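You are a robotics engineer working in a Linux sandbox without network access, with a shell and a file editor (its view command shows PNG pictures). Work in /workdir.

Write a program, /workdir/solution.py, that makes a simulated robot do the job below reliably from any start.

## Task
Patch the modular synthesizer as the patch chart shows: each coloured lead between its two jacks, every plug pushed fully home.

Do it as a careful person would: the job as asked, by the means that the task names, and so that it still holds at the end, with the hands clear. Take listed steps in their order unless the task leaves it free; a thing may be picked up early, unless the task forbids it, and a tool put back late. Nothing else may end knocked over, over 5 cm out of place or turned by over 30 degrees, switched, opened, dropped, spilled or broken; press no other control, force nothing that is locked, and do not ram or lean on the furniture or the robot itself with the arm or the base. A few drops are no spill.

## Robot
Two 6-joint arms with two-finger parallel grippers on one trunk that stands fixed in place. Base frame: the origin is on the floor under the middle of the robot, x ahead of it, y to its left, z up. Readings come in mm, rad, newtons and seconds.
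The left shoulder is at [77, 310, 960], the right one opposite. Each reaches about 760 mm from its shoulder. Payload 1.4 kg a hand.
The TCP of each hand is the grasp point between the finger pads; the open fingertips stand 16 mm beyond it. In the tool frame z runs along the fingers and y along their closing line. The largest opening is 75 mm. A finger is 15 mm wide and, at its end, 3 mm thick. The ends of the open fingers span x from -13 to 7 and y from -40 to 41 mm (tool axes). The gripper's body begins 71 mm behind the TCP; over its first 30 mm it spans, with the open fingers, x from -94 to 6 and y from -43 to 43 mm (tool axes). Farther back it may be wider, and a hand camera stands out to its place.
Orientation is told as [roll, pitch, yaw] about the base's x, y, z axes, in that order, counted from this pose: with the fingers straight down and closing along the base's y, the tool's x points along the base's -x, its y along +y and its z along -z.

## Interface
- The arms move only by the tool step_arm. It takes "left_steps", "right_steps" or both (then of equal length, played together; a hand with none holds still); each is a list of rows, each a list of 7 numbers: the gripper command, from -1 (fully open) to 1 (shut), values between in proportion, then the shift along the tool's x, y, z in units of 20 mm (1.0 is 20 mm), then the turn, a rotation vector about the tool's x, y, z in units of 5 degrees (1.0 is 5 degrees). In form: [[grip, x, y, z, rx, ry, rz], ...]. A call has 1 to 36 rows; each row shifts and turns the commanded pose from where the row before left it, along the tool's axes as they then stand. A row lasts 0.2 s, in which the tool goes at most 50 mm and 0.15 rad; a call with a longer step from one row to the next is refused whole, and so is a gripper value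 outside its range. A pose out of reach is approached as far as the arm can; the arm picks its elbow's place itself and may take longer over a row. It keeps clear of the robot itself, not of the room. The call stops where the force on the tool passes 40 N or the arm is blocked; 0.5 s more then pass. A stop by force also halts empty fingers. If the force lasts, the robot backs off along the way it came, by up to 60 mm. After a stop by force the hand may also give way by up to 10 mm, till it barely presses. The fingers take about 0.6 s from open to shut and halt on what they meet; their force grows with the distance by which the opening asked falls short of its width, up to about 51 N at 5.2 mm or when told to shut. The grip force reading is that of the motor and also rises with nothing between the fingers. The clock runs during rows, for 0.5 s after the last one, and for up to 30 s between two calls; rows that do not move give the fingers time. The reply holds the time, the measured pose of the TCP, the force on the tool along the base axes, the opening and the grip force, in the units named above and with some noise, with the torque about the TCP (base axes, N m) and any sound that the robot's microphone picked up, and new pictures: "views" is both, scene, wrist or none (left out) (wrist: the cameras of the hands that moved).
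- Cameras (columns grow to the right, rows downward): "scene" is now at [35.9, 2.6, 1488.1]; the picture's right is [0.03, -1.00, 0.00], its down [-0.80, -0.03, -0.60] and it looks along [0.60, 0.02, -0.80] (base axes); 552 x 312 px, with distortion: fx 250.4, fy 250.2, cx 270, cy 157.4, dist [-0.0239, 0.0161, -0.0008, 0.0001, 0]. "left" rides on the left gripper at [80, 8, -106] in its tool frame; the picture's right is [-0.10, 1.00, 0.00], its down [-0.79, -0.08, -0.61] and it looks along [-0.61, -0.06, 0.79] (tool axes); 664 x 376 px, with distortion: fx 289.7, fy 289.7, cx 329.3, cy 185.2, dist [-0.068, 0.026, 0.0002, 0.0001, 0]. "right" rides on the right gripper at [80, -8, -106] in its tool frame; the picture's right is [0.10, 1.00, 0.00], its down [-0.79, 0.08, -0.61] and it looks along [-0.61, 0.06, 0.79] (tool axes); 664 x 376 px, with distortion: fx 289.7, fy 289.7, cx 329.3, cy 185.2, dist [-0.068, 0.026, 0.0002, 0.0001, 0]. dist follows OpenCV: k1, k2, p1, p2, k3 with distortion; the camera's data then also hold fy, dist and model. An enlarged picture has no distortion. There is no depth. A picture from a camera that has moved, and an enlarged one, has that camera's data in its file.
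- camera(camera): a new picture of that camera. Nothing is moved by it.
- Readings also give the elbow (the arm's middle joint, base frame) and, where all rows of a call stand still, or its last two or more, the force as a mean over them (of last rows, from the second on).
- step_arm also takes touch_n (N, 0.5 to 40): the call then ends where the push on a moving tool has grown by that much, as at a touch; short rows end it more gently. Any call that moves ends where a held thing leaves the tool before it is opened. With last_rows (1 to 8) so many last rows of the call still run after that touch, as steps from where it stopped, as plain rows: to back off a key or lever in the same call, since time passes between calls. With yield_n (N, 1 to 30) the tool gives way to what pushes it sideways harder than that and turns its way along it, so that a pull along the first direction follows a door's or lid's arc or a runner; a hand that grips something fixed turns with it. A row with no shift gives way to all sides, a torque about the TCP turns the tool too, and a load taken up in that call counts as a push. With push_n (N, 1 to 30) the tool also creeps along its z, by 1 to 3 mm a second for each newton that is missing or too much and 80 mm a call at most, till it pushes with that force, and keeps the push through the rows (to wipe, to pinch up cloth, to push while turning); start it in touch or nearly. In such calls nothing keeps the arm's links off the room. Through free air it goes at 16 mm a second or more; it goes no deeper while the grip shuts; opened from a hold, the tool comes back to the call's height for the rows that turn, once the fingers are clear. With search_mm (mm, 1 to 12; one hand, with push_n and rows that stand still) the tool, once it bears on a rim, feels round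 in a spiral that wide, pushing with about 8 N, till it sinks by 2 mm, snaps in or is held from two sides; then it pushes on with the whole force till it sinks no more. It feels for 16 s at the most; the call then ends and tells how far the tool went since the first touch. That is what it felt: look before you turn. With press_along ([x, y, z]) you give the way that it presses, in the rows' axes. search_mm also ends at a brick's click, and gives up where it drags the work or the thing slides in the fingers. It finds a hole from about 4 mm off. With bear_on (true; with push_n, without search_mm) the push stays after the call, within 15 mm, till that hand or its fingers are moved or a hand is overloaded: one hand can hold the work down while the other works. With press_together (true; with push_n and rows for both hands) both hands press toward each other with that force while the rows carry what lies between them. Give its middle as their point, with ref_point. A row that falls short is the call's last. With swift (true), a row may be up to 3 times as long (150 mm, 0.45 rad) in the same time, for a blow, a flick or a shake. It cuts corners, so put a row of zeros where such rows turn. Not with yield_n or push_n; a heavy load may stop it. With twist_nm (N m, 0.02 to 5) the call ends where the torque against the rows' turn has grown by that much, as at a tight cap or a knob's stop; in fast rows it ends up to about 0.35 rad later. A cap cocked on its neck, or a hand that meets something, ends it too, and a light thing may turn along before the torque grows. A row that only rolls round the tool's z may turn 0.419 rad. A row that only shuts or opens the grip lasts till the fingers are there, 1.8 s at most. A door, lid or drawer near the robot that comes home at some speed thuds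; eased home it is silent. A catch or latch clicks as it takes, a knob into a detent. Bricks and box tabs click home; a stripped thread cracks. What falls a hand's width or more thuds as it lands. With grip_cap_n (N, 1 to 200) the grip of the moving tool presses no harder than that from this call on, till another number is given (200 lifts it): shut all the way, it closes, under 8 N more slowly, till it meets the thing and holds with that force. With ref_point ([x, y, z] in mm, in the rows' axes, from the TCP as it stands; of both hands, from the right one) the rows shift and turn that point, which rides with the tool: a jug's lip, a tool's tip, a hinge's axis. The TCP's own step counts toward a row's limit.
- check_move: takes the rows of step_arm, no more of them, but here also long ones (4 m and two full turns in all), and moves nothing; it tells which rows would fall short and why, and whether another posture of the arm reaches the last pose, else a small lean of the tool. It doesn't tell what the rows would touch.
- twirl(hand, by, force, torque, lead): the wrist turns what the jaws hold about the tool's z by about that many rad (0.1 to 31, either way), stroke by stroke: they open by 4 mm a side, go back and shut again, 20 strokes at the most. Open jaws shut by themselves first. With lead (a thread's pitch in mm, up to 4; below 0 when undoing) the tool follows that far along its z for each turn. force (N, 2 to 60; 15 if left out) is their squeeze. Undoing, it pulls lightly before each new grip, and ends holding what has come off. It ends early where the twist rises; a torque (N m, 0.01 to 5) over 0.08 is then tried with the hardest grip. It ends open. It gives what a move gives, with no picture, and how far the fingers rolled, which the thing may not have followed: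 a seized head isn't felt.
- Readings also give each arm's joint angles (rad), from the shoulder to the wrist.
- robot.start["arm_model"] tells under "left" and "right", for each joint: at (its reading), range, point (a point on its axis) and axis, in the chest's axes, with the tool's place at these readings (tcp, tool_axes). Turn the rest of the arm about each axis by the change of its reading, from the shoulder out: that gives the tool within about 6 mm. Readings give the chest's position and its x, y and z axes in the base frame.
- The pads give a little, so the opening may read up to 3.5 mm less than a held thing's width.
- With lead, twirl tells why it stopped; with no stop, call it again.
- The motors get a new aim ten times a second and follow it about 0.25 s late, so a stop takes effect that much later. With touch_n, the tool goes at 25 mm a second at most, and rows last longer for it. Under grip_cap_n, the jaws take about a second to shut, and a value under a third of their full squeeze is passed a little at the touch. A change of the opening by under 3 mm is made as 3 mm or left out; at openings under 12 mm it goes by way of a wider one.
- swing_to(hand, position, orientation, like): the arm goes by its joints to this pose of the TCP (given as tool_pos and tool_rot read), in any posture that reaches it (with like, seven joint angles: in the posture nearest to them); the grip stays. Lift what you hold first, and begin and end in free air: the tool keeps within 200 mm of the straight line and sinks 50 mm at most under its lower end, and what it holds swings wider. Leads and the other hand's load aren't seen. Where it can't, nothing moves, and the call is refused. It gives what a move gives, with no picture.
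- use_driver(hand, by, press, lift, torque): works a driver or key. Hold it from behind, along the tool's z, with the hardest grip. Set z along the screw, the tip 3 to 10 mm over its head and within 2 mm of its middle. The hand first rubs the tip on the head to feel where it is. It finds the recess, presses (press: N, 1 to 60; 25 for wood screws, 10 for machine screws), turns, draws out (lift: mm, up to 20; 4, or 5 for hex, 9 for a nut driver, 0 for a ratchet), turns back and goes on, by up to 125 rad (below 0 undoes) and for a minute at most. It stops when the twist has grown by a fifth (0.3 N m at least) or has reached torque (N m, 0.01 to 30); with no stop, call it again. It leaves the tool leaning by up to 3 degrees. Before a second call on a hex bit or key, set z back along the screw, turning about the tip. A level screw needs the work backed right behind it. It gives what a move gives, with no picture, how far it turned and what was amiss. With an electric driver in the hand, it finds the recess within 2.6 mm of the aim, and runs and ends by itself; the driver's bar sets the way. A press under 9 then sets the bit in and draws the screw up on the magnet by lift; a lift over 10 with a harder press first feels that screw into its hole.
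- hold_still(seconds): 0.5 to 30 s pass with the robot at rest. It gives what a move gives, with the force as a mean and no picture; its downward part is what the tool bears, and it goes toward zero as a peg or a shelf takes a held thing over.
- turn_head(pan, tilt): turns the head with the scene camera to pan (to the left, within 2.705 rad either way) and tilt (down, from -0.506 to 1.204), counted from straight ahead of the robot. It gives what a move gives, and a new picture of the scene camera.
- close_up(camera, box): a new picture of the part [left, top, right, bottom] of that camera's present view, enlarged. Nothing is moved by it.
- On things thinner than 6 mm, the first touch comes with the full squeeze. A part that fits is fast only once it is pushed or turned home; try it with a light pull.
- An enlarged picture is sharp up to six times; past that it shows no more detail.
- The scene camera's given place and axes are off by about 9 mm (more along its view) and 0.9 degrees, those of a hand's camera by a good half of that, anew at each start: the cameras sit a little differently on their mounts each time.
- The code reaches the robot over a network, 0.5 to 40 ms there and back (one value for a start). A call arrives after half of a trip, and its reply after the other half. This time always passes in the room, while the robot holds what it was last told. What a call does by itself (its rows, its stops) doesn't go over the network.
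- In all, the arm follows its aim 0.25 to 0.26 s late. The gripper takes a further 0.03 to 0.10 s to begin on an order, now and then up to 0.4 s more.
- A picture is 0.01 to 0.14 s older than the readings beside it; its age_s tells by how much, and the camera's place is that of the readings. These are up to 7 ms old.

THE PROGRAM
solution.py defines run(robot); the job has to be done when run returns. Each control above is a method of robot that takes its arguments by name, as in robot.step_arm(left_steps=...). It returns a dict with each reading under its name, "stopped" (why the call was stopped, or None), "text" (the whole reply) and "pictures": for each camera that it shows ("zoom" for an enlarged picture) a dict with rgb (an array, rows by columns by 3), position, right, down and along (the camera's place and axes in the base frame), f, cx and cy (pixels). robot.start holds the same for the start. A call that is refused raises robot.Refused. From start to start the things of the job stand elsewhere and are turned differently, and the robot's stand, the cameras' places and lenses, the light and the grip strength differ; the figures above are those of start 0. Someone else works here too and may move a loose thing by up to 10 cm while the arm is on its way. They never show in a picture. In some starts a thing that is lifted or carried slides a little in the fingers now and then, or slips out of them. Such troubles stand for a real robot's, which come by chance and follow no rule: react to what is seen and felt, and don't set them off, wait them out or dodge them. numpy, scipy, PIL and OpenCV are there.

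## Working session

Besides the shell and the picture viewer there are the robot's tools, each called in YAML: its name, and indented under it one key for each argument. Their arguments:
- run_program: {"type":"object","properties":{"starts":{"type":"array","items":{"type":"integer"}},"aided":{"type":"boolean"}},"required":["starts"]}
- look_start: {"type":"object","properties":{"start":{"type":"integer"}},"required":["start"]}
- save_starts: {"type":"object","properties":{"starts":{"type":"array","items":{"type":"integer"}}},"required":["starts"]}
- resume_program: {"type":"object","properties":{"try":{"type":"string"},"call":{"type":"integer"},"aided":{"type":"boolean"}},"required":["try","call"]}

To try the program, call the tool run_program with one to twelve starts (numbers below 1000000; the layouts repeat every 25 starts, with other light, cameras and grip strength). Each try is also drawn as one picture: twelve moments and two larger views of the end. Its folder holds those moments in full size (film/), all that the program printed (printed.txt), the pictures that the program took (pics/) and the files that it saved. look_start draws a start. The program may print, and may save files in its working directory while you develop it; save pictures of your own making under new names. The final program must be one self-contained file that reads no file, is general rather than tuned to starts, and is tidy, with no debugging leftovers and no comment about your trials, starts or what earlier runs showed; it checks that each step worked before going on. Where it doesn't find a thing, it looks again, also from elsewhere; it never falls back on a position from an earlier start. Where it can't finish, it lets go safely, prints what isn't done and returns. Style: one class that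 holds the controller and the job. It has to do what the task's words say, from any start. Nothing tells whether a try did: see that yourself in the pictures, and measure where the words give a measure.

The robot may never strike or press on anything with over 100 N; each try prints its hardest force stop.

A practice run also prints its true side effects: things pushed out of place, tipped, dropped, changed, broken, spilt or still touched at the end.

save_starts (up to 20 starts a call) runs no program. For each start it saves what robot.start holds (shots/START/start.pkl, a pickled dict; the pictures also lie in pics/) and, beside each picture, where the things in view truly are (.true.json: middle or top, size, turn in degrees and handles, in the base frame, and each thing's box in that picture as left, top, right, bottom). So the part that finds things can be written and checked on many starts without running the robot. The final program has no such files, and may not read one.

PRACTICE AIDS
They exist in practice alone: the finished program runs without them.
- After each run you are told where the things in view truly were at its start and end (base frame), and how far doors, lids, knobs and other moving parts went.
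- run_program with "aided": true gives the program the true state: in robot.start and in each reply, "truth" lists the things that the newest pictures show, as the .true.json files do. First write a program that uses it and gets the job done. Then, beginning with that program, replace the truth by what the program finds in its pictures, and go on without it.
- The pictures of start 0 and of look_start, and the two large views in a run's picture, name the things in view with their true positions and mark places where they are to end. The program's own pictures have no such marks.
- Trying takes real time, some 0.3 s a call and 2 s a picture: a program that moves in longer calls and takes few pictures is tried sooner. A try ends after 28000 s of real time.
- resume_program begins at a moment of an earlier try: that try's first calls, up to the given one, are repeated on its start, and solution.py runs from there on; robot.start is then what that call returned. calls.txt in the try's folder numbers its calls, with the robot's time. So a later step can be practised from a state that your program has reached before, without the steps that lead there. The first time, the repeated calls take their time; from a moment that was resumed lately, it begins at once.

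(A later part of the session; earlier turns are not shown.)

```bash
cd /workdir; cat part1.py
```

```text
import itertools
from collections import namedtuple

import cv2
import numpy as np
from scipy.optimize import least_squares
from scipy.spatial.transform import Rotation

SIDE = {'left': 1, 'right': -1}
OTHER = {'left': 'right', 'right': 'left'}
UP = np.array([0.0, 0.0, 1.0])
FINGERS_DOWN = np.diag([-1.0, 1.0, -1.0])
TIP = np.array([1.5, 0.0, 16.0])
HEEL = np.array([7.0, 0.0, 16.0])
MAX_STRETCH = 510.0
JOINT_STIFFNESS = np.array([80.0, 80, 80, 10, 10, 10])
JOINT_PLAY = np.array([4.0, 8, 5, 6, 3, 2]) / 1000

PITCH, JACK_Z, CASE_H, CASE_D = 33.0, 30.0, 68.0, 84.0
LIGHT = np.array([1, 1, 0, 0, 0, 1, 1, 0, 0, 0], bool)
JACK_Y = (4.5 - np.arange(10)) * PITCH
BOARD_Z, TABLE_Z = -4.0, -13.0
HUES = {'red': (355, 17, 0.14), 'yellow': (56, 18, 0.22), 'green': (138, 32, 0.07), 'blue': (222, 20, 0.14)}
PLUG_W, PLUG_L, PIN_L, CONE_L, CABLE_L = 12.0, 28.0, 14.0, 9.0, 260.0


def turn(vector):
    return cv2.Rodrigues(np.array(vector, float))[0]


def turn_of(R):
    return Rotation.from_matrix(R).as_rotvec()


def pose(R=np.eye(3), p=(0, 0, 0)):
    T = np.eye(4)
    T[:3, :3], T[:3, 3] = R, p
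    return T


def inv(T):
    return pose(T[:3, :3].T, -T[:3, :3].T @ T[:3, 3])


def apply(T, points):
    return np.asarray(points, float) @ T[:3, :3].T + T[:3, 3]


def nudge(T, x):
    return T @ pose(turn(x[:3]), x[3:6])


def shifted(T, by):
    return pose(T[:3, :3], T[:3, 3] + by)


def attitude(heading, tilt, roll=0.0):
    """Tool axes: fingers leaning from the vertical toward a heading, then rolled (degrees)."""
    heading, tilt, roll = np.radians([heading, tilt, roll])
    return turn([0, 0, heading]) @ turn([0, -tilt, 0]) @ FINGERS_DOWN @ turn([0, 0, roll])


def heading_of(T):
    return np.degrees(np.arctan2(T[1, 0], T[0, 0]))


def level(T):
    return pose(turn([0, 0, np.arctan2(-T[0, 1], T[1, 1])]), T[:3, 3])


def hand_points(width):
    """Points on the gripper's outside, in its own axes; the first eight are on the fingertips' ends and sides."""
    points = [(x, side * (width / 2 + out), 16 - back)
              for back, front, out in ((0, -4, 0), (0, -4, 3), (20, -18, 10), (30, -25, 13), (45, -37, 18), (70, -72, 26))
              for x in (front, 7) for side in (1, -1)]
    points += itertools.product((-94, -60, -27, 6), (-43, 0, 43), (-62, -90))
    points += [(-44 + 33 * np.cos(a), 33 * np.sin(a), z) for a in np.arange(8) * np.pi / 4 for z in (-120, -200)]
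    points += [(88 + x, y, -117 + z) for x, z in ((19, 0), (-19, 0), (0, 19), (0, -19), (-50, 0)) for y in (-22, 22)]
    return np.array(points, float)


def box_distance(points, low, high):
    beyond = np.maximum(np.subtract(low, points), points - high)
    return np.linalg.norm(np.maximum(beyond, 0), axis=-1) + np.minimum(beyond.max(-1), 0)


def link_frames(q, side):
    steps = [((0, 0, 0), (0, 0, -side), q[0]), ((20, 0, 0), (0, 1, 0), q[1]),
             ((0, 0, 264), (0, 1, 0), q[2] - np.pi / 2), ((245, 0, 60), (0, 1, 0), q[3]),
             ((74, 0, 0), (0, 0, side), q[4] - np.pi / 2), ((0, 0, 0), (-side, 0, 0), q[5])]
    T, frames, axes = np.eye(4), [], []
    for offset, axis, angle in steps:
        T = T @ pose(turn(np.multiply(axis, angle)), offset)
        frames.append(T)
        axes.append(T[:3, :3] @ axis)
    return frames, axes


def forward(q, side):
    return link_frames(q, side)[0][5] @ pose([[0, 0, 1], [0, 1, 0], [-1, 0, 0]], (166.3, 0, -44.4))


def gravity_torques(q, side):
    frames, axes = link_frames(q, side)
    masses = [(1, 1.5, (0, 0, 132)), (2, 1.0, (122, 0, 30)), (3, 0.8, (60, 0, 20)), (5, 0.9, (76, 0, 0))]
    torque = np.zeros(6)
    for link, mass, centre in masses:
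        centre = apply(frames[link], centre)
        for j in range(link + 1):
            arm = centre - frames[j][:3, 3]
            torque[j] += mass * 9.81e-3 * (axes[j][1] * arm[0] - axes[j][0] * arm[1])
    return torque


def inverse(T, side):
    """Joint angles and shoulder-to-wrist distance for one or many tool poses in the arm's frame."""
    R = T[..., :3, :3]
    w = T[..., :3, 3] + R @ np.array([-44.4, 0, -166.3])
    a = np.arctan2(w[..., 1], w[..., 0])
    c, s, z = np.cos(a), np.sin(a), R[..., 2]
    pitch = np.arctan2(-z[..., 2], z[..., 0] * c + z[..., 1] * s)
    r = np.hypot(w[..., 0], w[..., 1]) - 20 - 74 * np.cos(pitch)
    h = w[..., 2] + 74 * np.sin(pitch)
    stretch, upper, fore = np.hypot(r, h), 264, np.hypot(245, 60)
    bend = np.arccos(np.clip((np.minimum(stretch, 514) ** 2 - upper ** 2 - fore ** 2) / (2 * upper * fore), -1, 1))
    q1 = np.arctan2(r, h) - np.arctan2(fore * np.sin(bend), upper + fore * np.cos(bend))
    q2 = bend + np.arctan2(60, 245)
    q4 = np.pi / 2 + side * np.arcsin(np.clip(z[..., 1] * c - z[..., 0] * s, -1, 1))
    x0 = -np.stack([c * np.sin(pitch), s * np.sin(pitch), np.cos(pitch)], -1)
    q5 = -side * np.arctan2((np.cross(x0, R[..., 0]) * z).sum(-1), (x0 * R[..., 0]).sum(-1))
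    return np.stack([-side * a, q1, q2, pitch + np.pi / 2 - q1 - q2, q4, q5], -1), stretch


def camera_pose(picture):
    axes = np.array([picture['right'], picture['down'], picture['along']]).T
    return pose(Rotation.from_matrix(axes).as_matrix(), picture['position'])


def project(picture, P):
    """Pixels of points given in the camera's frame."""
    P = np.asarray(P, float)
    z = np.maximum(P[..., 2], 1e-3)
    x, y = P[..., 0] / z, P[..., 1] / z
    if 'dist' in picture:
        k1, k2, p1, p2, k3 = picture['dist']
        r2 = np.minimum(x * x + y * y, 4.0)
        g = 1 + r2 * (k1 + r2 * (k2 + r2 * k3))
        x, y = x * g + 2 * p1 * x * y + p2 * (r2 + 2 * x * x), y * g + p1 * (r2 + 2 * y * y) + 2 * p2 * x * y
    return np.stack([x * picture['f'] + picture['cx'], y * picture.get('fy', picture['f']) + picture['cy']], -1)


def sample(image, uv, fill=np.nan):
    uv = np.clip(uv, -1e4, 1e4).astype(np.float32)
    out = cv2.remap(image, uv.reshape(-1, uv.shape[-2], 2), None, cv2.INTER_LINEAR,
                    borderMode=cv2.BORDER_CONSTANT, borderValue=(fill,) * 4)
    return out.reshape(uv.shape[:-1] + image.shape[2:])


def brightness(picture):
    if 'grey' not in picture:
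        picture['grey'] = cv2.GaussianBlur(np.log(picture['rgb'].astype(np.float32).mean(2) + 20), (0, 0), 0.8)
    return picture['grey']


def synth_edges():
    """Rows of point, tangent, way to the brighter side, and whether that side is known."""
    rows = []
    for i in np.flatnonzero(LIGHT[:-1] != LIGHT[1:]):
        y, bright = JACK_Y[i] - PITCH / 2, 1 if LIGHT[i] else -1
        rows += [(0, y, z, 0, 0, 1, 0, bright, 0, 1) for z in np.arange(4, 66, 3)]
        rows += [(x, y, CASE_H, 1, 0, 0, 0, bright, 0, 1) for x in np.arange(4, 82, 4)]
    for y, light in zip(JACK_Y, LIGHT):
        for a in np.linspace(0, 2 * np.pi, 8 if light else 16, endpoint=False):
            c, s = np.cos(a), np.sin(a)
            if light:
                rows.append((-0.6, y + 2.2 * c, JACK_Z + 2.2 * s, 0, -s, c, 0, c, s, 1))
            else:
                rows.append((0, y + 7.75 * c, JACK_Z + 7.75 * s, 0, -s, c, 0, -c, -s, 1))
        for d in (-11, 0, 11):
            rows.append((0, y + d, CASE_H, 0, 1, 0, 0, 0, 1, 0))
            if light:
                rows.append((CASE_D, y + d, CASE_H, 0, 1, 0, -1, 0, 0, 0))
    return np.array(rows, float)


SYNTH_EDGES = synth_edges()


def find_edges(picture, image, T, edges, reach, least):
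    """Look across each model edge for the nearest strong step in the image."""
    uv, ahead, aside = (project(picture, apply(T, edges[:, :3] + 0.2 * d)) for d in (0, edges[:, 3:6], edges[:, 6:9]))
    normal = (ahead - uv)[:, ::-1] * [1, -1]
    normal /= np.linalg.norm(normal, axis=1)[:, None] + 1e-9
    normal *= np.where((normal * (aside - uv)).sum(1) < 0, -1, 1)[:, None]
    k = np.arange(-np.ceil(reach) - 1, np.ceil(reach) + 1.1, 0.5)
    line = uv[:, None] + k[:, None] * normal[:, None]
    profile = sum(sample(image, line + d * normal[:, None, ::-1] * [1, -1]) for d in (-1, 0, 1)) / 3
    slope, k = np.nan_to_num(profile[:, 4:] - profile[:, :-4]), k[3:-3]
    slope = np.where(edges[:, 9:] > 0, slope, np.abs(slope))
    before, here, after = slope[:, :-2], slope[:, 1:-1], slope[:, 2:]
    peaks = np.where((here >= before) & (here > after), here, 0)
    best = np.arange(len(edges)), (peaks * np.exp(-0.5 * (k / reach) ** 2)).argmax(1)
    offset = k[best[1]] + 0.25 * (before - after)[best] / np.minimum((before - 2 * here + after)[best], -1e-6)
    return peaks[best] > least, normal, uv + offset[:, None] * normal


def track_synth(picture, T, reaches=(5, 3, 2, 1.2, 1)):
    """Refine the synth's pose in the camera; also gives how many edge points agree, and their share."""
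    start, eye, edges = T, inv(T)[:3, 3], SYNTH_EDGES
    if eye[2] < CASE_H + 12:
        edges = edges[edges[:, 0] < 1]
    if eye[0] > -15:
        edges = edges[edges[:, 2] >= CASE_H]
    uv = project(picture, apply(T, edges[:, :3]))
    edges = edges[((uv > 2) & (uv < np.array(picture['rgb'].shape[1::-1]) - 3)).all(1)]
    if len(edges) < 30:
        return T, 0, 0.0
    scale = picture['f'] / np.median(apply(T, edges[:, :3])[:, 2])
    for reach in reaches:
        seen, normal, found = find_edges(picture, brightness(picture), T, edges, max(reach * scale, 2), 0.05)

        def misfit(x):
            return ((project(picture, apply(nudge(T, x), edges[seen, :3])) - found[seen]) * normal[seen]).sum(1)

        def cost(x):
            D = inv(start) @ nudge(T, x)
            return np.r_[misfit(x) / max(0.3, 0.25 * reach * scale), turn_of(D[:3, :3]) / 0.03, D[:3, 3] / 10]

        x = least_squares(cost, np.zeros(6), loss='cauchy', x_scale=[0.005] * 3 + [1] * 3, ftol=1e-5).x
        agree = int((np.abs(misfit(x)) < max(0.7, 0.3 * scale)).sum())
        T = nudge(T, x)
    return T, agree, agree / len(edges)


def detail(image, size):
    return image - 0.7 * cv2.GaussianBlur(image, (0, 0), size)


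def search_panel(picture, T, span=70):
    """Slide the front panel's pattern over the picture to get the synth's rough pose in the camera."""
    def grid(margin):
        y, z = np.meshgrid(164 + margin - np.arange(0, 330 + 2 * margin, 2),
                           CASE_H - 1 + margin - np.arange(0, CASE_H + 2 * margin, 2))
        return np.stack([0 * y, y, z], -1)

    _, y, z = np.moveaxis(grid(0), -1, 0)
    module = ((165 - y) // PITCH).astype(int)
    radius = np.hypot(y - JACK_Y[module], z - JACK_Z)
    pattern = np.select([radius < 2.4, radius < 7.75, LIGHT[module], z > 43], [0, 1, 0.85, 0.25], 0)
    pattern = detail(cv2.GaussianBlur(pattern.astype(np.float32), (0, 0), 0.75), 6)
    image = cv2.GaussianBlur(brightness(picture), (0, 0), picture['f'] / max(T[2, 3], 100))
    points, best = grid(span), (-1, T)
    for roll in np.linspace(-0.15, 0.15, 7):
        for yaw in (-0.1, 0, 0.1):
            for depth in (-36, -24, -12, 0, 12, 24, 36):
                U = nudge(T, [roll, 0, yaw, depth, 0, 0])
                flat = sample(image, project(picture, apply(U, points)), float(image.mean()))
                _, score, _, (a, b) = cv2.minMaxLoc(cv2.matchTemplate(detail(flat, 6), pattern, cv2.TM_CCOEFF_NORMED))
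                if score > best[0]:
                    best = score, nudge(U, [0, 0, 0, 0, span - 2 * a, span - 2 * b])
    return best[1]


def search_top(picture, camera):
    """Places in the room, best first, where the picture shows the pattern of the synth's top."""
    y, x = np.meshgrid(163.5 - np.arange(0, 330, 3), CASE_D - 1.5 - np.arange(0, CASE_D, 3))
    module = ((165 - y) // PITCH).astype(int)
    knob = np.hypot(y - JACK_Y[module], x - 65) < 8
    pattern = cv2.GaussianBlur(np.where(knob, 1 - LIGHT[module], LIGHT[module]).astype(np.float32), (0, 0), 1)
    y, x = np.meshgrid(598.5 - np.arange(0, 1200, 3), 758.5 - np.arange(0, 510, 3))
    image, found = brightness(picture), []
    for height in (710, 750, 790):
        for yaw in np.radians(np.arange(-30, 31, 3)):
            U = pose(turn([0, 0, yaw]), (0, 0, height))
            points = apply(inv(camera) @ U, np.stack([x, y, 0 * x + CASE_H], -1))
            flat = sample(image, project(picture, points), float(image.mean()))
            _, score, _, (a, b) = cv2.minMaxLoc(cv2.matchTemplate(flat, pattern, cv2.TM_CCOEFF_NORMED))
            found.append((score, U @ pose(p=(760 - 3 * b - CASE_D, 600 - 3 * a - 165, 0))))
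    return [T for _, T in sorted(found, key=lambda item: -item[0])]


def find_fingertip(picture, expected):
    """Pixel of the dark, pointed fingertip near a point given in the camera's frame."""
    image, mm = brightness(picture), picture['f'] / expected[2]
    u, v = project(picture, expected)
    half = int(9 * mm)
    a, b = np.meshgrid(*[np.arange(-half, half + 1) / mm] * 2)
    inside = (b > 0) & (np.abs(a) < 1.2 + 0.15 * b)
    outside = (b < 0) | (np.abs(a) > 2.5 + 0.7 * b)
    near = np.hypot(a, b) < 9
    kernel = (outside & near) / (outside & near).sum() - (inside & near) / (inside & near).sum()
    score = cv2.filter2D(image, -1, kernel.astype(np.float32), borderType=cv2.BORDER_REPLICATE)
    columns, rows = np.meshgrid(np.arange(image.shape[1]), np.arange(image.shape[0]))
    _, contrast, _, (u, v) = cv2.minMaxLoc(np.where(np.hypot(columns - u, rows - v) < 20 * mm, score, 0))
    window = np.hypot(columns - u, rows - v) < 5 * mm
    dark = window & (image < np.mean(np.percentile(image[window], [8, 70])))
    if contrast < 0.15 or not dark.any():
        return None
    top = np.percentile(rows[dark], 1)
    return np.array([columns[dark & (rows < top + 0.8 * mm)].mean(), top])


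def tinted(picture, colour):
    """How surely each pixel has a lead's colour, after balancing on the picture's grey parts."""
    if 'hsv' not in picture:
        rgb = cv2.GaussianBlur(picture['rgb'].astype(np.float32), (0, 0), 0.6)
        lit = rgb[::3, ::3].reshape(-1, 3)
        lit = np.r_[lit[(lit.max(1) > 50) & (lit.max(1) < 240)], np.ones((1, 3), np.float32)]
        tint = lit / lit.mean(1, keepdims=True)
        white = np.median(tint, 0)
        for _ in range(2):
            spread = np.abs(tint - white).max(1)
            white = np.median(tint[spread <= np.median(spread)], 0)
        unclipped = np.clip((255 - rgb.max(2, keepdims=True)) / 25, 0, 1)
        picture['hsv'] = cv2.split(cv2.cvtColor(rgb / (1 + (white - 1) * unclipped), cv2.COLOR_RGB2HSV))
    if colour not in picture:
        hue, saturation, value = picture['hsv']
        middle, width, palest = HUES[colour]
        vivid = np.clip((saturation * value / (value + 15) - palest) / 0.15, 0, 1)
        picture[colour] = vivid * np.clip((width - np.abs((hue - middle + 180) % 360 - 180)) / 6 + 0.5, 0, 1)
    return picture[colour]


def read_chart(picture):
    """The two jacks of each colour, from the chart's row of dots; None where that row isn't made out."""
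    dots, ring = [], np.array([(np.cos(a), np.sin(a)) for a in np.arange(24) * np.pi / 12])
    for colour in HUES:
        image, found = tinted(picture, colour), []
        depth = cv2.GaussianBlur(cv2.distanceTransform((image > 0.5).astype(np.uint8), cv2.DIST_L2, 5), (0, 0), 1.2)
        while len(found) < 7 and depth.max() > 1.8:
            _, radius, _, middle = cv2.minMaxLoc(depth)
            cv2.circle(depth, middle, int(2 * radius) + 2, 0, -1)
            if sample(image, middle + (1.4 * radius + 2) * ring, 1).mean() < 0.25:
                found.append((*middle, colour))
        dots += found
    dots.sort()
    uv, grey = np.array([dot[:2] for dot in dots], float), brightness(picture)
    best, chart = 0.8, None
    for first, last in itertools.combinations(range(len(dots)), 2):
        along = uv[last] - uv[first]
        length = np.linalg.norm(along)
        if length < 80:
            continue
        along /= length
        row = [i for i in range(first, last + 1) if abs((uv[i] - uv[first]) @ [-along[1], along[0]]) < length / 70]
        if sorted(dots[i][2] for i in row) != sorted(2 * list(HUES)):
            continue
        gaps = np.diff(uv[row] @ along)
        steps = gaps / np.median(gaps)
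        if np.abs(steps - steps.round()).max() > 0.25 or steps.min() < 0.5:
            continue
        slots = np.r_[0, np.cumsum(steps.round())].astype(int)
        for shift in range(len(LIGHT) - slots[-1]):
            curve = np.polyfit(slots + shift, uv[row], 2)
            beside = np.arange(len(LIGHT))[:, None] + [-0.36, 0.36]
            shade = sample(grey, np.stack([np.polyval(c, beside) for c in curve.T], -1), 0).mean(1)
            match = np.corrcoef(shade, LIGHT)[0, 1]
            if match > best:
                best, chart = match, {c: [int(s + shift) for i, s in zip(row, slots) if dots[i][2] == c] for c in HUES}
    return chart


def plug_surface():
    """Points on a plug's rounded body: the origin is the pin's foot, and x runs along the pin."""
    radius = 1.6
    a, b = np.meshgrid(*[np.linspace(0, np.pi / 2, 4)] * 2)
    corner = radius * np.stack([np.cos(a) * np.cos(b), np.sin(a) * np.cos(b), np.sin(b)], -1).reshape(-1, 3)
    corner += np.array([PLUG_L, PLUG_W, PLUG_W]) / 2 - radius
    return np.concatenate([corner * signs for signs in itertools.product((1, -1), repeat=3)]) - [PLUG_L / 2, 0, 0]


PLUG_SURFACE = plug_surface()
PLUG_TAIL = np.array([(x, r * np.cos(a), r * np.sin(a)) for x, r in ((-PLUG_L, 4.5), (-PLUG_L - CONE_L - 4, 2.0))
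                      for a in np.arange(12) * np.pi / 6])


def flatten(picture, image, camera, middle, half):
    """The image as it falls on the level plane through a point, at 1 mm a pixel; rows run along y."""
    x, y = np.meshgrid(*[np.arange(-size, size + 1.0) for size in half])
    return sample(image, project(picture, apply(inv(camera), np.stack([x, y, 0 * x], -1) + middle)), 0)


def plug_pattern(eye, heading):
    """Weights that add up to one over a plug's outline on the plane of its axis, and to minus one round it."""
    mask = np.zeros((101, 101), np.uint8)
    for part in (PLUG_TAIL, PLUG_SURFACE):
        points = (part + [PLUG_L / 2, 0, 0]) @ turn([0, 0, heading]).T
        points = (eye + (points - eye) * eye[2] / (eye[2] - points[:, 2:]))[:, :2]
        cv2.fillConvexPoly(mask, cv2.convexHull(np.int32((points + 50) * 8)), 1, shift=3)
    x, y = np.meshgrid(*[np.arange(-50, 51)] * 2)
    along, across = x * np.cos(heading) + y * np.sin(heading), y * np.cos(heading) - x * np.sin(heading)
    away = cv2.distanceTransform(1 - mask, cv2.DIST_L2, 3)
    inside = mask > 0
    around = ((away > 0.5) & (away < 4) & (along > -PLUG_L / 2 - CONE_L)) * 1.0
    around += (away > 2) & (away < 10) & (along > 0) & (np.abs(across) < 8)
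    return (inside / inside.sum() - around / around.sum()).astype(np.float32)


def find_plugs(picture, image, camera, middle, half, headings=np.radians(np.arange(-180, 180, 6))):
    """Scores and poses of the plugs that lie with their axis in the level plane through a point, best first."""
    flat = flatten(picture, image, camera, middle, np.add(half, 50))
    thick = cv2.morphologyEx(cv2.morphologyEx(flat, cv2.MORPH_CLOSE, np.ones((3, 3))), cv2.MORPH_OPEN,
                             cv2.getStructuringElement(cv2.MORPH_ELLIPSE, (11, 11)))
    flat = 0.6 * thick + 0.4 * flat
    scores = np.array([cv2.matchTemplate(flat, plug_pattern(camera[:3, 3] - middle, heading), cv2.TM_CCORR)
                       for heading in headings])
    best, found = scores.max(0), []
    while best.max() > 0.3 and len(found) < 3:
        _, score, _, (a, b) = cv2.minMaxLoc(best)
        R = turn([0, 0, headings[scores[:, b, a].argmax()]])
        found.append((score, pose(R, middle + np.array([a - half[0], b - half[1], 0]) + R[:, 0] * PLUG_L / 2)))
        x, y = np.meshgrid(np.arange(best.shape[1]) - a, np.arange(best.shape[0]) - b)
        best[(np.abs(x * R[0, 0] + y * R[1, 0] + 8) < 36) & (np.abs(x * R[0, 1] + y * R[1, 1]) < 11)] = 0
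    return found


def trace_cable(picture, image, camera, plug, height):
    """Points, 5 mm apart, along the cable that leaves a plug, as far as it shows on the plane at that height."""
    eye, point = camera[:3, 3], apply(plug, [-PLUG_L - CONE_L, 0, 0])
    point = eye + (point - eye) * (eye[2] - height) / (eye[2] - point[2])
    heading, path, doubt = np.arctan2(-plug[1, 0], -plug[0, 0]), [], 0
    bends = np.radians(np.arange(-36, 37, 4))
    while len(path) < 52 and doubt < 3:
        ways = np.stack([np.cos(heading + bends), np.sin(heading + bends), 0 * bends], -1)[:, None]
        ahead, aside = point + ways * np.arange(3, 13)[:, None], ways[..., [1, 0, 2]] * [-1, 1, 0]
        shade = {d: sample(image, project(picture, apply(inv(camera), ahead + d * aside)), 0).mean(1)
                 for d in (-4, -1, 0, 1, 4)}
        line = (shade[-1] + shade[0] + shade[1]) / 3
        i = (line - 0.25 * (shade[-4] + shade[4]) - 0.25 * bends ** 2).argmax()
        doubt = doubt + 1 if line[i] < 0.25 else 0
        heading, point = heading + bends[i], point + 5 * ways[i, 0]
        path.append(point)
    return np.array(path[:len(path) - doubt]).reshape(-1, 3)


def with_glare(picture, image, size):
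    """Count white glare as colour where colour borders on it from two sides."""
    glare = np.clip((picture['rgb'].min(2).astype(np.float32) - 190) / 25, 0, 1)
    return np.maximum(image, glare * cv2.morphologyEx(np.clip(2 * image, 0, 1), cv2.MORPH_CLOSE, np.ones((size, size))))


def fit_plug(picture, colour, start, spread, reaches=(3, 2, 1, 0.6, 0.6)):
    """Fit a plug's outline near a pose in the camera; gives its pose and the share of the outline that agrees."""
    T, scale = start, picture['f'] / start[2, 3]
    image = with_glare(picture, tinted(picture, colour), int(16 * scale))
    rgb = cv2.GaussianBlur(picture['rgb'].astype(np.float32), (0, 0), 0.7)
    for reach in reaches:
        corners = project(picture, apply(T, PLUG_SURFACE))
        hull = cv2.convexHull(corners.astype(np.float32), returnPoints=False).ravel()
        hull = np.r_[hull, hull[0]]
        way = np.r_[0, np.cumsum(np.linalg.norm(np.diff(corners[hull], axis=0), axis=1))]
        points = np.stack([np.interp(np.linspace(0, way[-1], 90), way, c) for c in PLUG_SURFACE[hull].T], -1)
        uv = project(picture, apply(T, points))
        normal = np.gradient(uv, axis=0)[:, ::-1] * [1, -1]
        normal *= np.sign((normal * (uv - uv.mean(0))).sum()) / np.linalg.norm(normal, axis=1)[:, None]
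        span = max(reach * scale, 2.5)
        k = np.arange(-np.ceil(span) - 4, np.ceil(span) + 4.1, 0.5)
        line = uv[:, None] + k[:, None] * normal[:, None]
        shade, share = sample(rgb, line, 0), sample(image, line, 0)
        step = np.linalg.norm(shade[:, 8:-4] - shade[:, 4:-8], axis=2)
        leaves = np.clip(share[:, :-12] - share[:, 12:], 0, 1)
        before, here, after, k = step[:, :-2], step[:, 1:-1], step[:, 2:], k[7:-7]
        peaks = np.where((here >= before) & (here > after), np.sqrt(here) * leaves[:, 1:-1], 0)
        best = np.arange(len(uv)), (peaks * np.exp(-0.5 * (k / span) ** 2)).argmax(1)
        offset = k[best[1]] + 0.25 * (before - after)[best] / np.minimum((before - 2 * here + after)[best], -1e-6)
        seen, found = peaks[best] > 1.5, uv + offset[:, None] * normal

        def misfit(x):
            return ((project(picture, apply(nudge(T, x), points[seen])) - found[seen]) * normal[seen]).sum(1) / scale

        def cost(x):
            D = pose(p=(PLUG_L / 2, 0, 0)) @ inv(start) @ nudge(T, x) @ pose(p=(-PLUG_L / 2, 0, 0))
            bounded = 2 * np.arcsinh(misfit(x) / (0.25 * reach)) / (1 + np.abs(misfit(x)) / reach) ** 0.5
            return np.r_[bounded / 4, np.r_[turn_of(D[:3, :3]), D[:3, 3]] / spread]

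        x = least_squares(cost, np.zeros(6), x_scale=[0.03] * 3 + [1] * 3, ftol=1e-5).x
        agree = (np.abs(misfit(x)) < max(0.3, 0.7 / scale)).sum() / len(uv)
        T = nudge(T, x)
    return T, agree
```

```bash
cd /workdir; sed -n 1,370p part2.py
```

```text
Pinch = namedtuple('Pinch', 'pose width way plug lead turned')


class Patcher:
    ERROR_SIZES = np.r_[[0.03] * 3, [0.05] * 3, [0.002] * 3, [0.008] * 3, [12.0] * 3, [0.007] * 3, [1.0] * 3]
    HOLD = inv(pose(attitude(0, 30), (-17, 0, -2)) @ pose(p=-TIP))
    AIM_OFFSETS = [(0, 0), (0, 0), (0, 0.8), (0, -0.8), (1, 0), (-1, 0), (0, 2), (0, -2)]

    def __init__(self, robot):
        self.robot = robot
        self.state = robot.start
        chest = pose(np.array(self.state['chest axes']).T, self.state['chest position'])
        self.base, self.limits, self.mount, self.views = {}, {}, {}, dict(self.state['pictures'])
        for hand in SIDE:
            model = self.state['arm_model'][hand]
            self.base[hand] = chest @ pose(p=(*model['point'][0][:2], model['point'][1][2]))
            self.limits[hand] = np.delete(model['range'], 2, 0).T + [[0.04], [-0.04]]
            self.mount[hand] = inv(self.reading(hand)) @ camera_pose(self.views[hand])
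        self.command = {hand: self.reading(hand) for hand in SIDE}
        self.grip = {hand: -1.0 for hand in SIDE}
        self.wound, self.halted = {hand: np.zeros(6) for hand in SIDE}, set()
        self.errors = {hand: np.zeros(len(self.ERROR_SIZES)) for hand in SIDE}
        self.sightings = {hand: [] for hand in SIDE}
        self.synth = self.board = self.head = self.chart = None
        self.loose, self.gaps, self.seated, self.snapped = {}, {}, set(), False
        self.seating_force = 23.0
        self.tries, self.attempts = dict.fromkeys(HUES, 0), {colour: [] for colour in HUES}

    # ---- arm model

    def reading(self, hand):
        R = Rotation.from_euler('xyz', self.state[hand + '_tool_rot']).as_matrix()
        return pose(R @ FINGERS_DOWN, self.state[hand + '_tool_pos'])

    def joints(self, hand, T=None):
        return inverse(inv(self.base[hand]) @ (self.reading(hand) if T is None else T), SIDE[hand])[0]

    def modelled_tool(self, hand, q, torque, errors):
        return shifted(self.base[hand] @ forward(q + errors[:6] + errors[6:12] * torque, SIDE[hand]), errors[12:15])

    def true_pose(self, hand, T=None):
        q = self.joints(hand, T)
        return self.modelled_tool(hand, q, gravity_torques(q, SIDE[hand]), self.errors[hand])

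    def camera_in_tool(self, hand, errors=None):
        return nudge(self.mount[hand], (self.errors[hand] if errors is None else errors)[15:])

    def camera(self, hand):
        return self.true_pose(hand) @ self.camera_in_tool(hand)

    def calibrate(self, hand, camera):
        """Fit the arm's joint offsets and sag to all camera poses that were measured against the synth."""
        q = self.joints(hand)
        self.sightings[hand].append((q, gravity_torques(q, SIDE[hand]), camera))

        def cost(u):
            errors, terms = u * self.ERROR_SIZES, [u]
            mount = inv(self.camera_in_tool(hand, errors))
            for q, torque, seen in self.sightings[hand]:
                D = inv(self.modelled_tool(hand, q, torque, errors)) @ seen @ mount
                terms += [D[:3, 3] / 0.8, cv2.Rodrigues(D[:3, :3])[0].ravel() / 0.005]
            return np.concatenate(terms)

        fit = least_squares(cost, self.errors[hand] / self.ERROR_SIZES, max_nfev=4)
        self.errors[hand] = fit.x * self.ERROR_SIZES

    def solve(self, hand, T):
        """Joint readings that put the tool truly at the poses T, and the room left to the arm's limits."""
        errors = self.errors[hand]
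        q, stretch = inverse(inv(shifted(self.base[hand], errors[12:15])) @ T, SIDE[hand])
        q = q - errors[:6]
        if q.ndim == 1:
            q = q - errors[6:12] * gravity_torques(q, SIDE[hand])
        low, high = self.limits[hand]
        return q, np.minimum((MAX_STRETCH - stretch) / 100, np.minimum(q - low, high - q).min(-1))

    def reaches(self, hand, T):
        return self.solve(hand, T)[1] > 0

    def posture(self, hand, q):
        q = np.clip(q, *self.limits[hand])
        q[2] = max(q[2], 0.36)
        return self.base[hand] @ forward(q, SIDE[hand])

    def command_for(self, hand, T):
        return self.posture(hand, self.solve(hand, T)[0])

    def aim(self, hand):
        return self.true_pose(hand, self.command[hand])

    # ---- motion

    def call(self, name, **arguments):
        reply = getattr(self.robot, name)(**arguments)
        if 'left_tool_pos' in reply:
            self.state = reply
        self.snapped |= 'heard: snap' in reply['text']
        return reply

    def play(self, commands, rest=0, **options):
        """Send each hand through its commanded poses, one a row; tells whether all rows ran."""
        rows = {hand: [] for hand in commands}
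        for hand, poses in commands.items():
            for A, B in zip([self.command[hand]] + poses, poses):
                wound = self.wound[hand] + 0.7 * (self.joints(hand, B) - self.joints(hand, A))
                self.wound[hand] = np.clip(wound, -JOINT_PLAY, JOINT_PLAY)
                swing, shift = turn_of(A[:3, :3].T @ B[:3, :3]), B[:3, 3] - A[:3, 3]
                count = 1 + int(max(np.linalg.norm(shift) / 49, np.linalg.norm(swing) / 0.148))
                rows[hand] += [np.r_[self.grip[hand], (A[:3, :3] @ turn(swing * i / count)).T @ shift / count / 20,
                                     swing / count / np.radians(5)].tolist() for i in range(count)]
        length = max(map(len, rows.values())) + rest
        for hand in rows:
            rows[hand] += [[self.grip[hand]] + [0.0] * 6] * (length - len(rows[hand]))
        for first in range(0, length, 36):
            reply = self.call('step_arm', **{hand + '_steps': rows[hand][first:first + 36] for hand in rows}, **options)
            if reply['stopped'] or 'out of reach' in reply['text']:
                self.command.update({hand: self.reading(hand) for hand in commands})
                self.halted.update(SIDE if reply['stopped'] else commands)
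                return False
        self.command.update({hand: poses[-1] for hand, poses in commands.items()})
        return True

    def line(self, hand, targets, step):
        """Commanded poses along straight lines through true poses."""
        here, commands = self.aim(hand), []
        for target in targets:
            swing, shift = turn_of(here[:3, :3].T @ target[:3, :3]), target[:3, 3] - here[:3, 3]
            count = 1 + int(max(np.linalg.norm(shift) / step, np.linalg.norm(swing) / 0.135))
            commands += [self.command_for(hand, shifted(nudge(here, np.r_[swing * part, 0, 0, 0]), shift * part))
                         for part in np.arange(1, count + 1) / count]
            here = target
        return commands

    def move(self, paths, step=40.0, rest=0):
        return self.play({hand: self.line(hand, targets, step) for hand, targets in paths.items()}, rest)

    def miss(self, hand, T):
        return T[:3, 3] - self.true_pose(hand)[:3, 3]

    def approach(self, hand, T):
        """Commands for a short, slow move that make up for the joints' lag, and for their friction where they turn back."""
        need = self.solve(hand, T)[0] - self.joints(hand)
        need += np.sign(need) * np.minimum(1.5 * np.abs(need), JOINT_PLAY - np.sign(need) * self.wound[hand])
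        q, count = self.joints(hand, self.command[hand]), 1 + int(np.linalg.norm(self.miss(hand, T)) / 14)
        return [self.posture(hand, q + need * (i + 1) / count) for i in range(count)]

    def ease(self, targets):
        return self.play({hand: self.approach(hand, T) for hand, T in targets.items()})

    def loaded(self, hand, command, force):
        """A command changed so that the soft arm, held where it is, presses with a force at its fingertips."""
        q = self.joints(hand)
        frames, axes = link_frames(q, SIDE[hand])
        tip, force = apply(forward(q, SIDE[hand]), TIP), self.base[hand][:3, :3].T @ force
        torque = [axis @ np.cross(tip - frame[:3, 3], force) / 1000 for frame, axis in zip(frames, axes)]
        return self.posture(hand, self.joints(hand, command) + torque / JOINT_STIFFNESS)

    def set_jaws(self, hand, width):
        self.grip[hand] = float(np.clip(1 - width / 37.5, -1, 1))

    def jaws(self, hand, width, **options):
        self.set_jaws(hand, width)
        self.play({hand: [self.command[hand]]}, **options)
        return self.width(hand)

    def width(self, hand):
        return self.state[hand + '_gripper_width']

    def park(self):
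        """Lift the hands straight up, then take them out of the head camera's view."""
        for _ in range(3):
            paths = {}
            for hand, side in SIDE.items():
                here, parked = self.aim(hand), pose(attitude(0, 10), (280, 430 * side, 960))
                if np.linalg.norm(here[:3, 3] - parked[:3, 3]) > 20:
                    rise = 0 if self.synth is None else max(0, 130 - apply(inv(self.synth) @ here, TIP)[2])
                    paths[hand] = [shifted(here, rise * UP), parked]
            if not paths or self.move(paths):
                break
        while self.halted:
            self.anchor(self.halted.pop())

    def anchor(self, hand):
        """After a stop the commanded pose is known only roughly: set it anew where the hand stands."""
        T = self.command[hand] = self.reading(hand)
        try:
            self.call('swing_to', hand=hand, position=T[:3, 3].tolist(), like=list(self.state[hand + '_joint angles']),
                      orientation=Rotation.from_matrix(T[:3, :3] @ FINGERS_DOWN).as_euler('xyz').tolist())
        except self.robot.Refused:
            pass

    # ---- the bench

    def at(self, heading, tilt, point, synth=None):
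        """The tool pose with the fingertips at a point of the synth's frame."""
        return (self.synth if synth is None else synth) @ pose(attitude(heading, tilt), point) @ pose(p=-TIP)

    def on_ground(self, points, height=0.0):
        """Points seen by the head, slid along their sight lines to a height over the board or the table."""
        eye, points = self.head[:3, 3], np.asarray(points)

        def slid(z):
            return eye + (points - eye) * ((eye[2] - z - height) / (eye[2] - points[..., 2]))[..., None]

        return slid(self.ground(slid(self.board[2, 3] + BOARD_Z)))

    def ground(self, points, margin=0):
        x, y, _ = np.moveaxis(apply(inv(self.board), points), -1, 0)
        on_board = (np.abs(y) < 210 + margin) & (np.abs(x - 85) < 220 + margin)
        return self.board[2, 3] + np.where(on_board, BOARD_Z, TABLE_Z)

    def clearance(self, poses, width, plugs):
        """The gripper's least distance from the synth and the ground, and that of its fingers from lesser things."""
        points = np.einsum('nij,mj->nmi', poses[:, :3, :3], hand_points(width)) + poses[:, None, :3, 3]
        local, height = apply(inv(self.synth), points), points[..., 2] - self.ground(points, 4)
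        body = [box_distance(local, (-2, -177, -50), (CASE_D + 2, 177, CASE_H + 2)),
                box_distance(local, (48, -160, 0), (70, 160, 84)), height[:, 24:]]
        fingers = [np.where(height[:, :8] < -5, -1, 99)]
        fingers += [box_distance(local[:, :20], (-45, JACK_Y[jack] - 7, 22), (0, JACK_Y[jack] + 7, 38))
                    for jack in self.gaps]
        fingers += [box_distance(apply(inv(plug), points[:, :12]), (-PLUG_L - 6, -6, -30), (PIN_L, 6, 6))
                    for plug in plugs]
        return np.hstack(body).min(1), np.hstack(fingers).min(1)

    # ---- seeing

    def zoom(self, camera, points, margin=0):
        """An enlarged picture of points given in the camera's frame."""
        view = self.views[camera]
        size = np.array(view['rgb'].shape[1::-1], float)
        uv = np.clip(project(view, points), 0, size)
        half = np.maximum((np.ptp(uv, axis=0) / 2 + margin) / size, 1 / 12).max().clip(0, 0.5) * size
        middle = np.clip((uv.min(0) + uv.max(0)) / 2, half, size - half)
        box = [float(value) for value in (*(middle - half), *(middle + half))]
        return self.call('close_up', camera=camera, box=box)['pictures']['zoom']

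    def look_at(self, frame, *ranges):
        return self.zoom('scene', apply(inv(self.head) @ frame, list(itertools.product(*ranges))))

    def find_synth(self):
        corners = list(itertools.product((0, CASE_D), (-200, 200), (0, CASE_H)))
        for pan, tilt in ((0, 0.92), (0.3, 0.95), (-0.3, 0.95), (0, 0.75)):
            view = self.call('turn_head', pan=pan, tilt=tilt)['pictures']['scene']
            camera = camera_pose(view)
            for guess in search_top(view, camera)[:6:2]:
                picture = self.zoom('scene', apply(inv(camera) @ guess, corners))
                T, count, _ = track_synth(picture, search_panel(picture, inv(camera) @ guess, 40))
                if count > 170:
                    self.synth = self.board = level(camera @ T)
                    self.head = self.synth @ inv(T)
                    return True
        return False

    def follow_synth(self):
        """Bring the synth's place up to date; gives the head's picture of it, or None."""
        for attempt in range(3):
            if attempt:
                view = self.call('camera', camera='scene')['pictures']['scene']
                guess = search_top(view, self.head)[2 * attempt - 2]
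                lift = (self.head[2, 3] - self.synth[2, 3] - CASE_H) / (self.head[2, 3] - guess[2, 3] - CASE_H)
                self.synth = shifted(guess, (guess[:3, 3] + CASE_H * UP - self.head[:3, 3]) * (lift - 1))
            picture = self.look_at(self.synth, (-50, CASE_D), (-185, 185), (0, CASE_H))
            guess = inv(self.head) @ self.synth
            T, count, _ = track_synth(picture, search_panel(picture, guess, 40) if attempt else guess)
            if count > 170:
                self.synth = level(self.head @ T)
                self.synth[2, 3] = self.board[2, 3]
                return picture, T
        return None

    def find_chart(self):
        for left, right in ((240, -240), (420, -60), (60, -420), (450, -450)):
            self.chart = read_chart(self.look_at(self.synth, (330, 450), (left, right), (0, 330)))
            if self.chart:
                return True
        return False

    def find_fingertips(self, hand):
        """Correct the hand camera's place on the hand by where it sees the open fingertips."""
        half = self.width(hand) / 2 + 1.2
        tips = apply(inv(self.mount[hand]), [(7, -half, 16), (7, half, 16)])
        picture = self.zoom(hand, tips, 40)
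        found = [find_fingertip(picture, tip) for tip in tips]
        if any(pixel is None for pixel in found):
            return False
        fit = least_squares(lambda x: (project(picture, tips - x) - found).ravel(), np.zeros(3))
        if np.abs(fit.fun).max() > 6 or np.linalg.norm(fit.x) > 25:
            return False
        self.mount[hand] = self.mount[hand] @ pose(p=fit.x)
        return True

    def sight_synth(self, hand, guess=None):
        """The synth's pose as a hand's camera has it, or None."""
        picture = self.call('camera', camera=hand)['pictures'][hand]
        start = inv(self.camera(hand)) @ (self.synth if guess is None else guess)
        for search in (False, True):
            T, count, share = track_synth(picture, search_panel(picture, start) if search else start)
            if count >= 80 and share >= 0.5:
                return self.camera(hand) @ T
        return None

    def sight_plug(self, hand, colour, guess):
        """The pose of a lying plug as a hand's camera has it, or None if none lies near the guess."""
        camera, middle = self.camera(hand), apply(guess, [-PLUG_L / 2, 0, 0])
        picture = self.zoom(hand, apply(inv(camera), middle + list(itertools.product((-36, 36), (-36, 36), (0,)))))
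        image = with_glare(picture, tinted(picture, colour), int(16 * picture['f'] / apply(inv(camera), middle)[2]))
        headings = np.radians(heading_of(guess) + np.arange(-24, 25, 6))
        found = [plug for score, plug in find_plugs(picture, image, camera, middle, (22, 22), headings) if score > 0.45]
        if not found:
            return None
        plug = min(found, key=lambda plug: np.linalg.norm(plug[:3, 3] - guess[:3, 3]))
        T, agree = fit_plug(picture, colour, inv(camera) @ plug, (0.15, 0.08, 0.1, 5, 4, 5))
        return camera @ T if agree > 0.35 else None

    def sight_cable(self, hand, colour, point, way):
        """How far a hand's camera has the cable to the side of a point where it should lie, or None."""
        camera, aside, offsets = self.camera(hand), np.cross(UP, way), np.arange(-24, 24.1, 0.5)
        points = point + offsets[:, None, None] * aside + np.arange(-8, 9)[:, None] * way
        points = apply(inv(camera), points)
        picture = self.zoom(hand, points.reshape(-1, 3), 10)
        shade = sample(tinted(picture, colour), project(picture, points), 0).mean(1)
        shade = np.convolve(shade, np.hanning(13) / 6, 'same')
        best = (shade - np.abs(offsets) / 100).argmax()
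        return offsets[best] * aside if shade[best] > 0.3 and abs(offsets[best]) < 20 else None

    def sight_held(self, hand, colour, held):
        """The pose in the tool of the plug between the fingers, or None."""
        mount = self.camera_in_tool(hand)
        picture = self.zoom(hand, apply(inv(mount) @ held, PLUG_SURFACE), 18)
        fits = []
        for slide in ((0, 0, 0), (0, 0, -4), (0, 0, 4), (0, 0, -8)):
            T, agree = fit_plug(picture, colour, inv(mount) @ held @ pose(p=slide), (0.03, 0.08, 0.02, 4, 1, 2))
            fits.append((agree, mount @ T))
            if agree > 0.5:
                break
        agree, held = max(fits, key=lambda fit: fit[0])
        return held if agree > 0.3 else None

    def survey(self):
        """See from the head which jacks hold their plugs, how deep, and where the other plugs lie."""
        self.park()
        seen = self.follow_synth()
        if seen is None:
            return False
        picture, T = seen
        self.gaps = {}
        for colour, jacks in self.chart.items():
            image = tinted(picture, colour)
            for jack in jacks:
                middle = np.array([-PLUG_L / 2 - 5, JACK_Y[jack], JACK_Z])
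                for score, plug in find_plugs(picture, image, inv(T), middle, (9, 3), [0.0])[:1]:
                    plug[1, 3] = JACK_Y[jack]
                    if score > 0.45:
                        fitted = fit_plug(picture, colour, T @ plug, (0.5, 0.02, 0.02, 3, 0.5, 0.1), (2, 1))[0]
                        self.gaps[jack] = -(inv(T) @ fitted)[0, 3]
        self.overview = self.look_at(self.board, (-170, 330), (-400, 400), (0,))
        self.loose = {colour: self.find_loose(colour) for colour in self.chart}
        return True

    def find_loose(self, colour):
        missing, image = len(self.open_jacks(colour)), tinted(self.overview, colour)
        middle, half = apply(self.board, [80, 0, 0]), np.array([280, 430])
        rows, columns = np.nonzero(flatten(self.overview, image, self.head, middle, half) > 0.7)
        if not missing or len(rows) < 60:
            return []
        low, high = np.array([columns.min(), rows.min()]), np.array([columns.max(), rows.max()])
        plugs = []
        for score, plug in find_plugs(self.overview, image, self.head, middle + [*((low + high) // 2 - half), 0],
```

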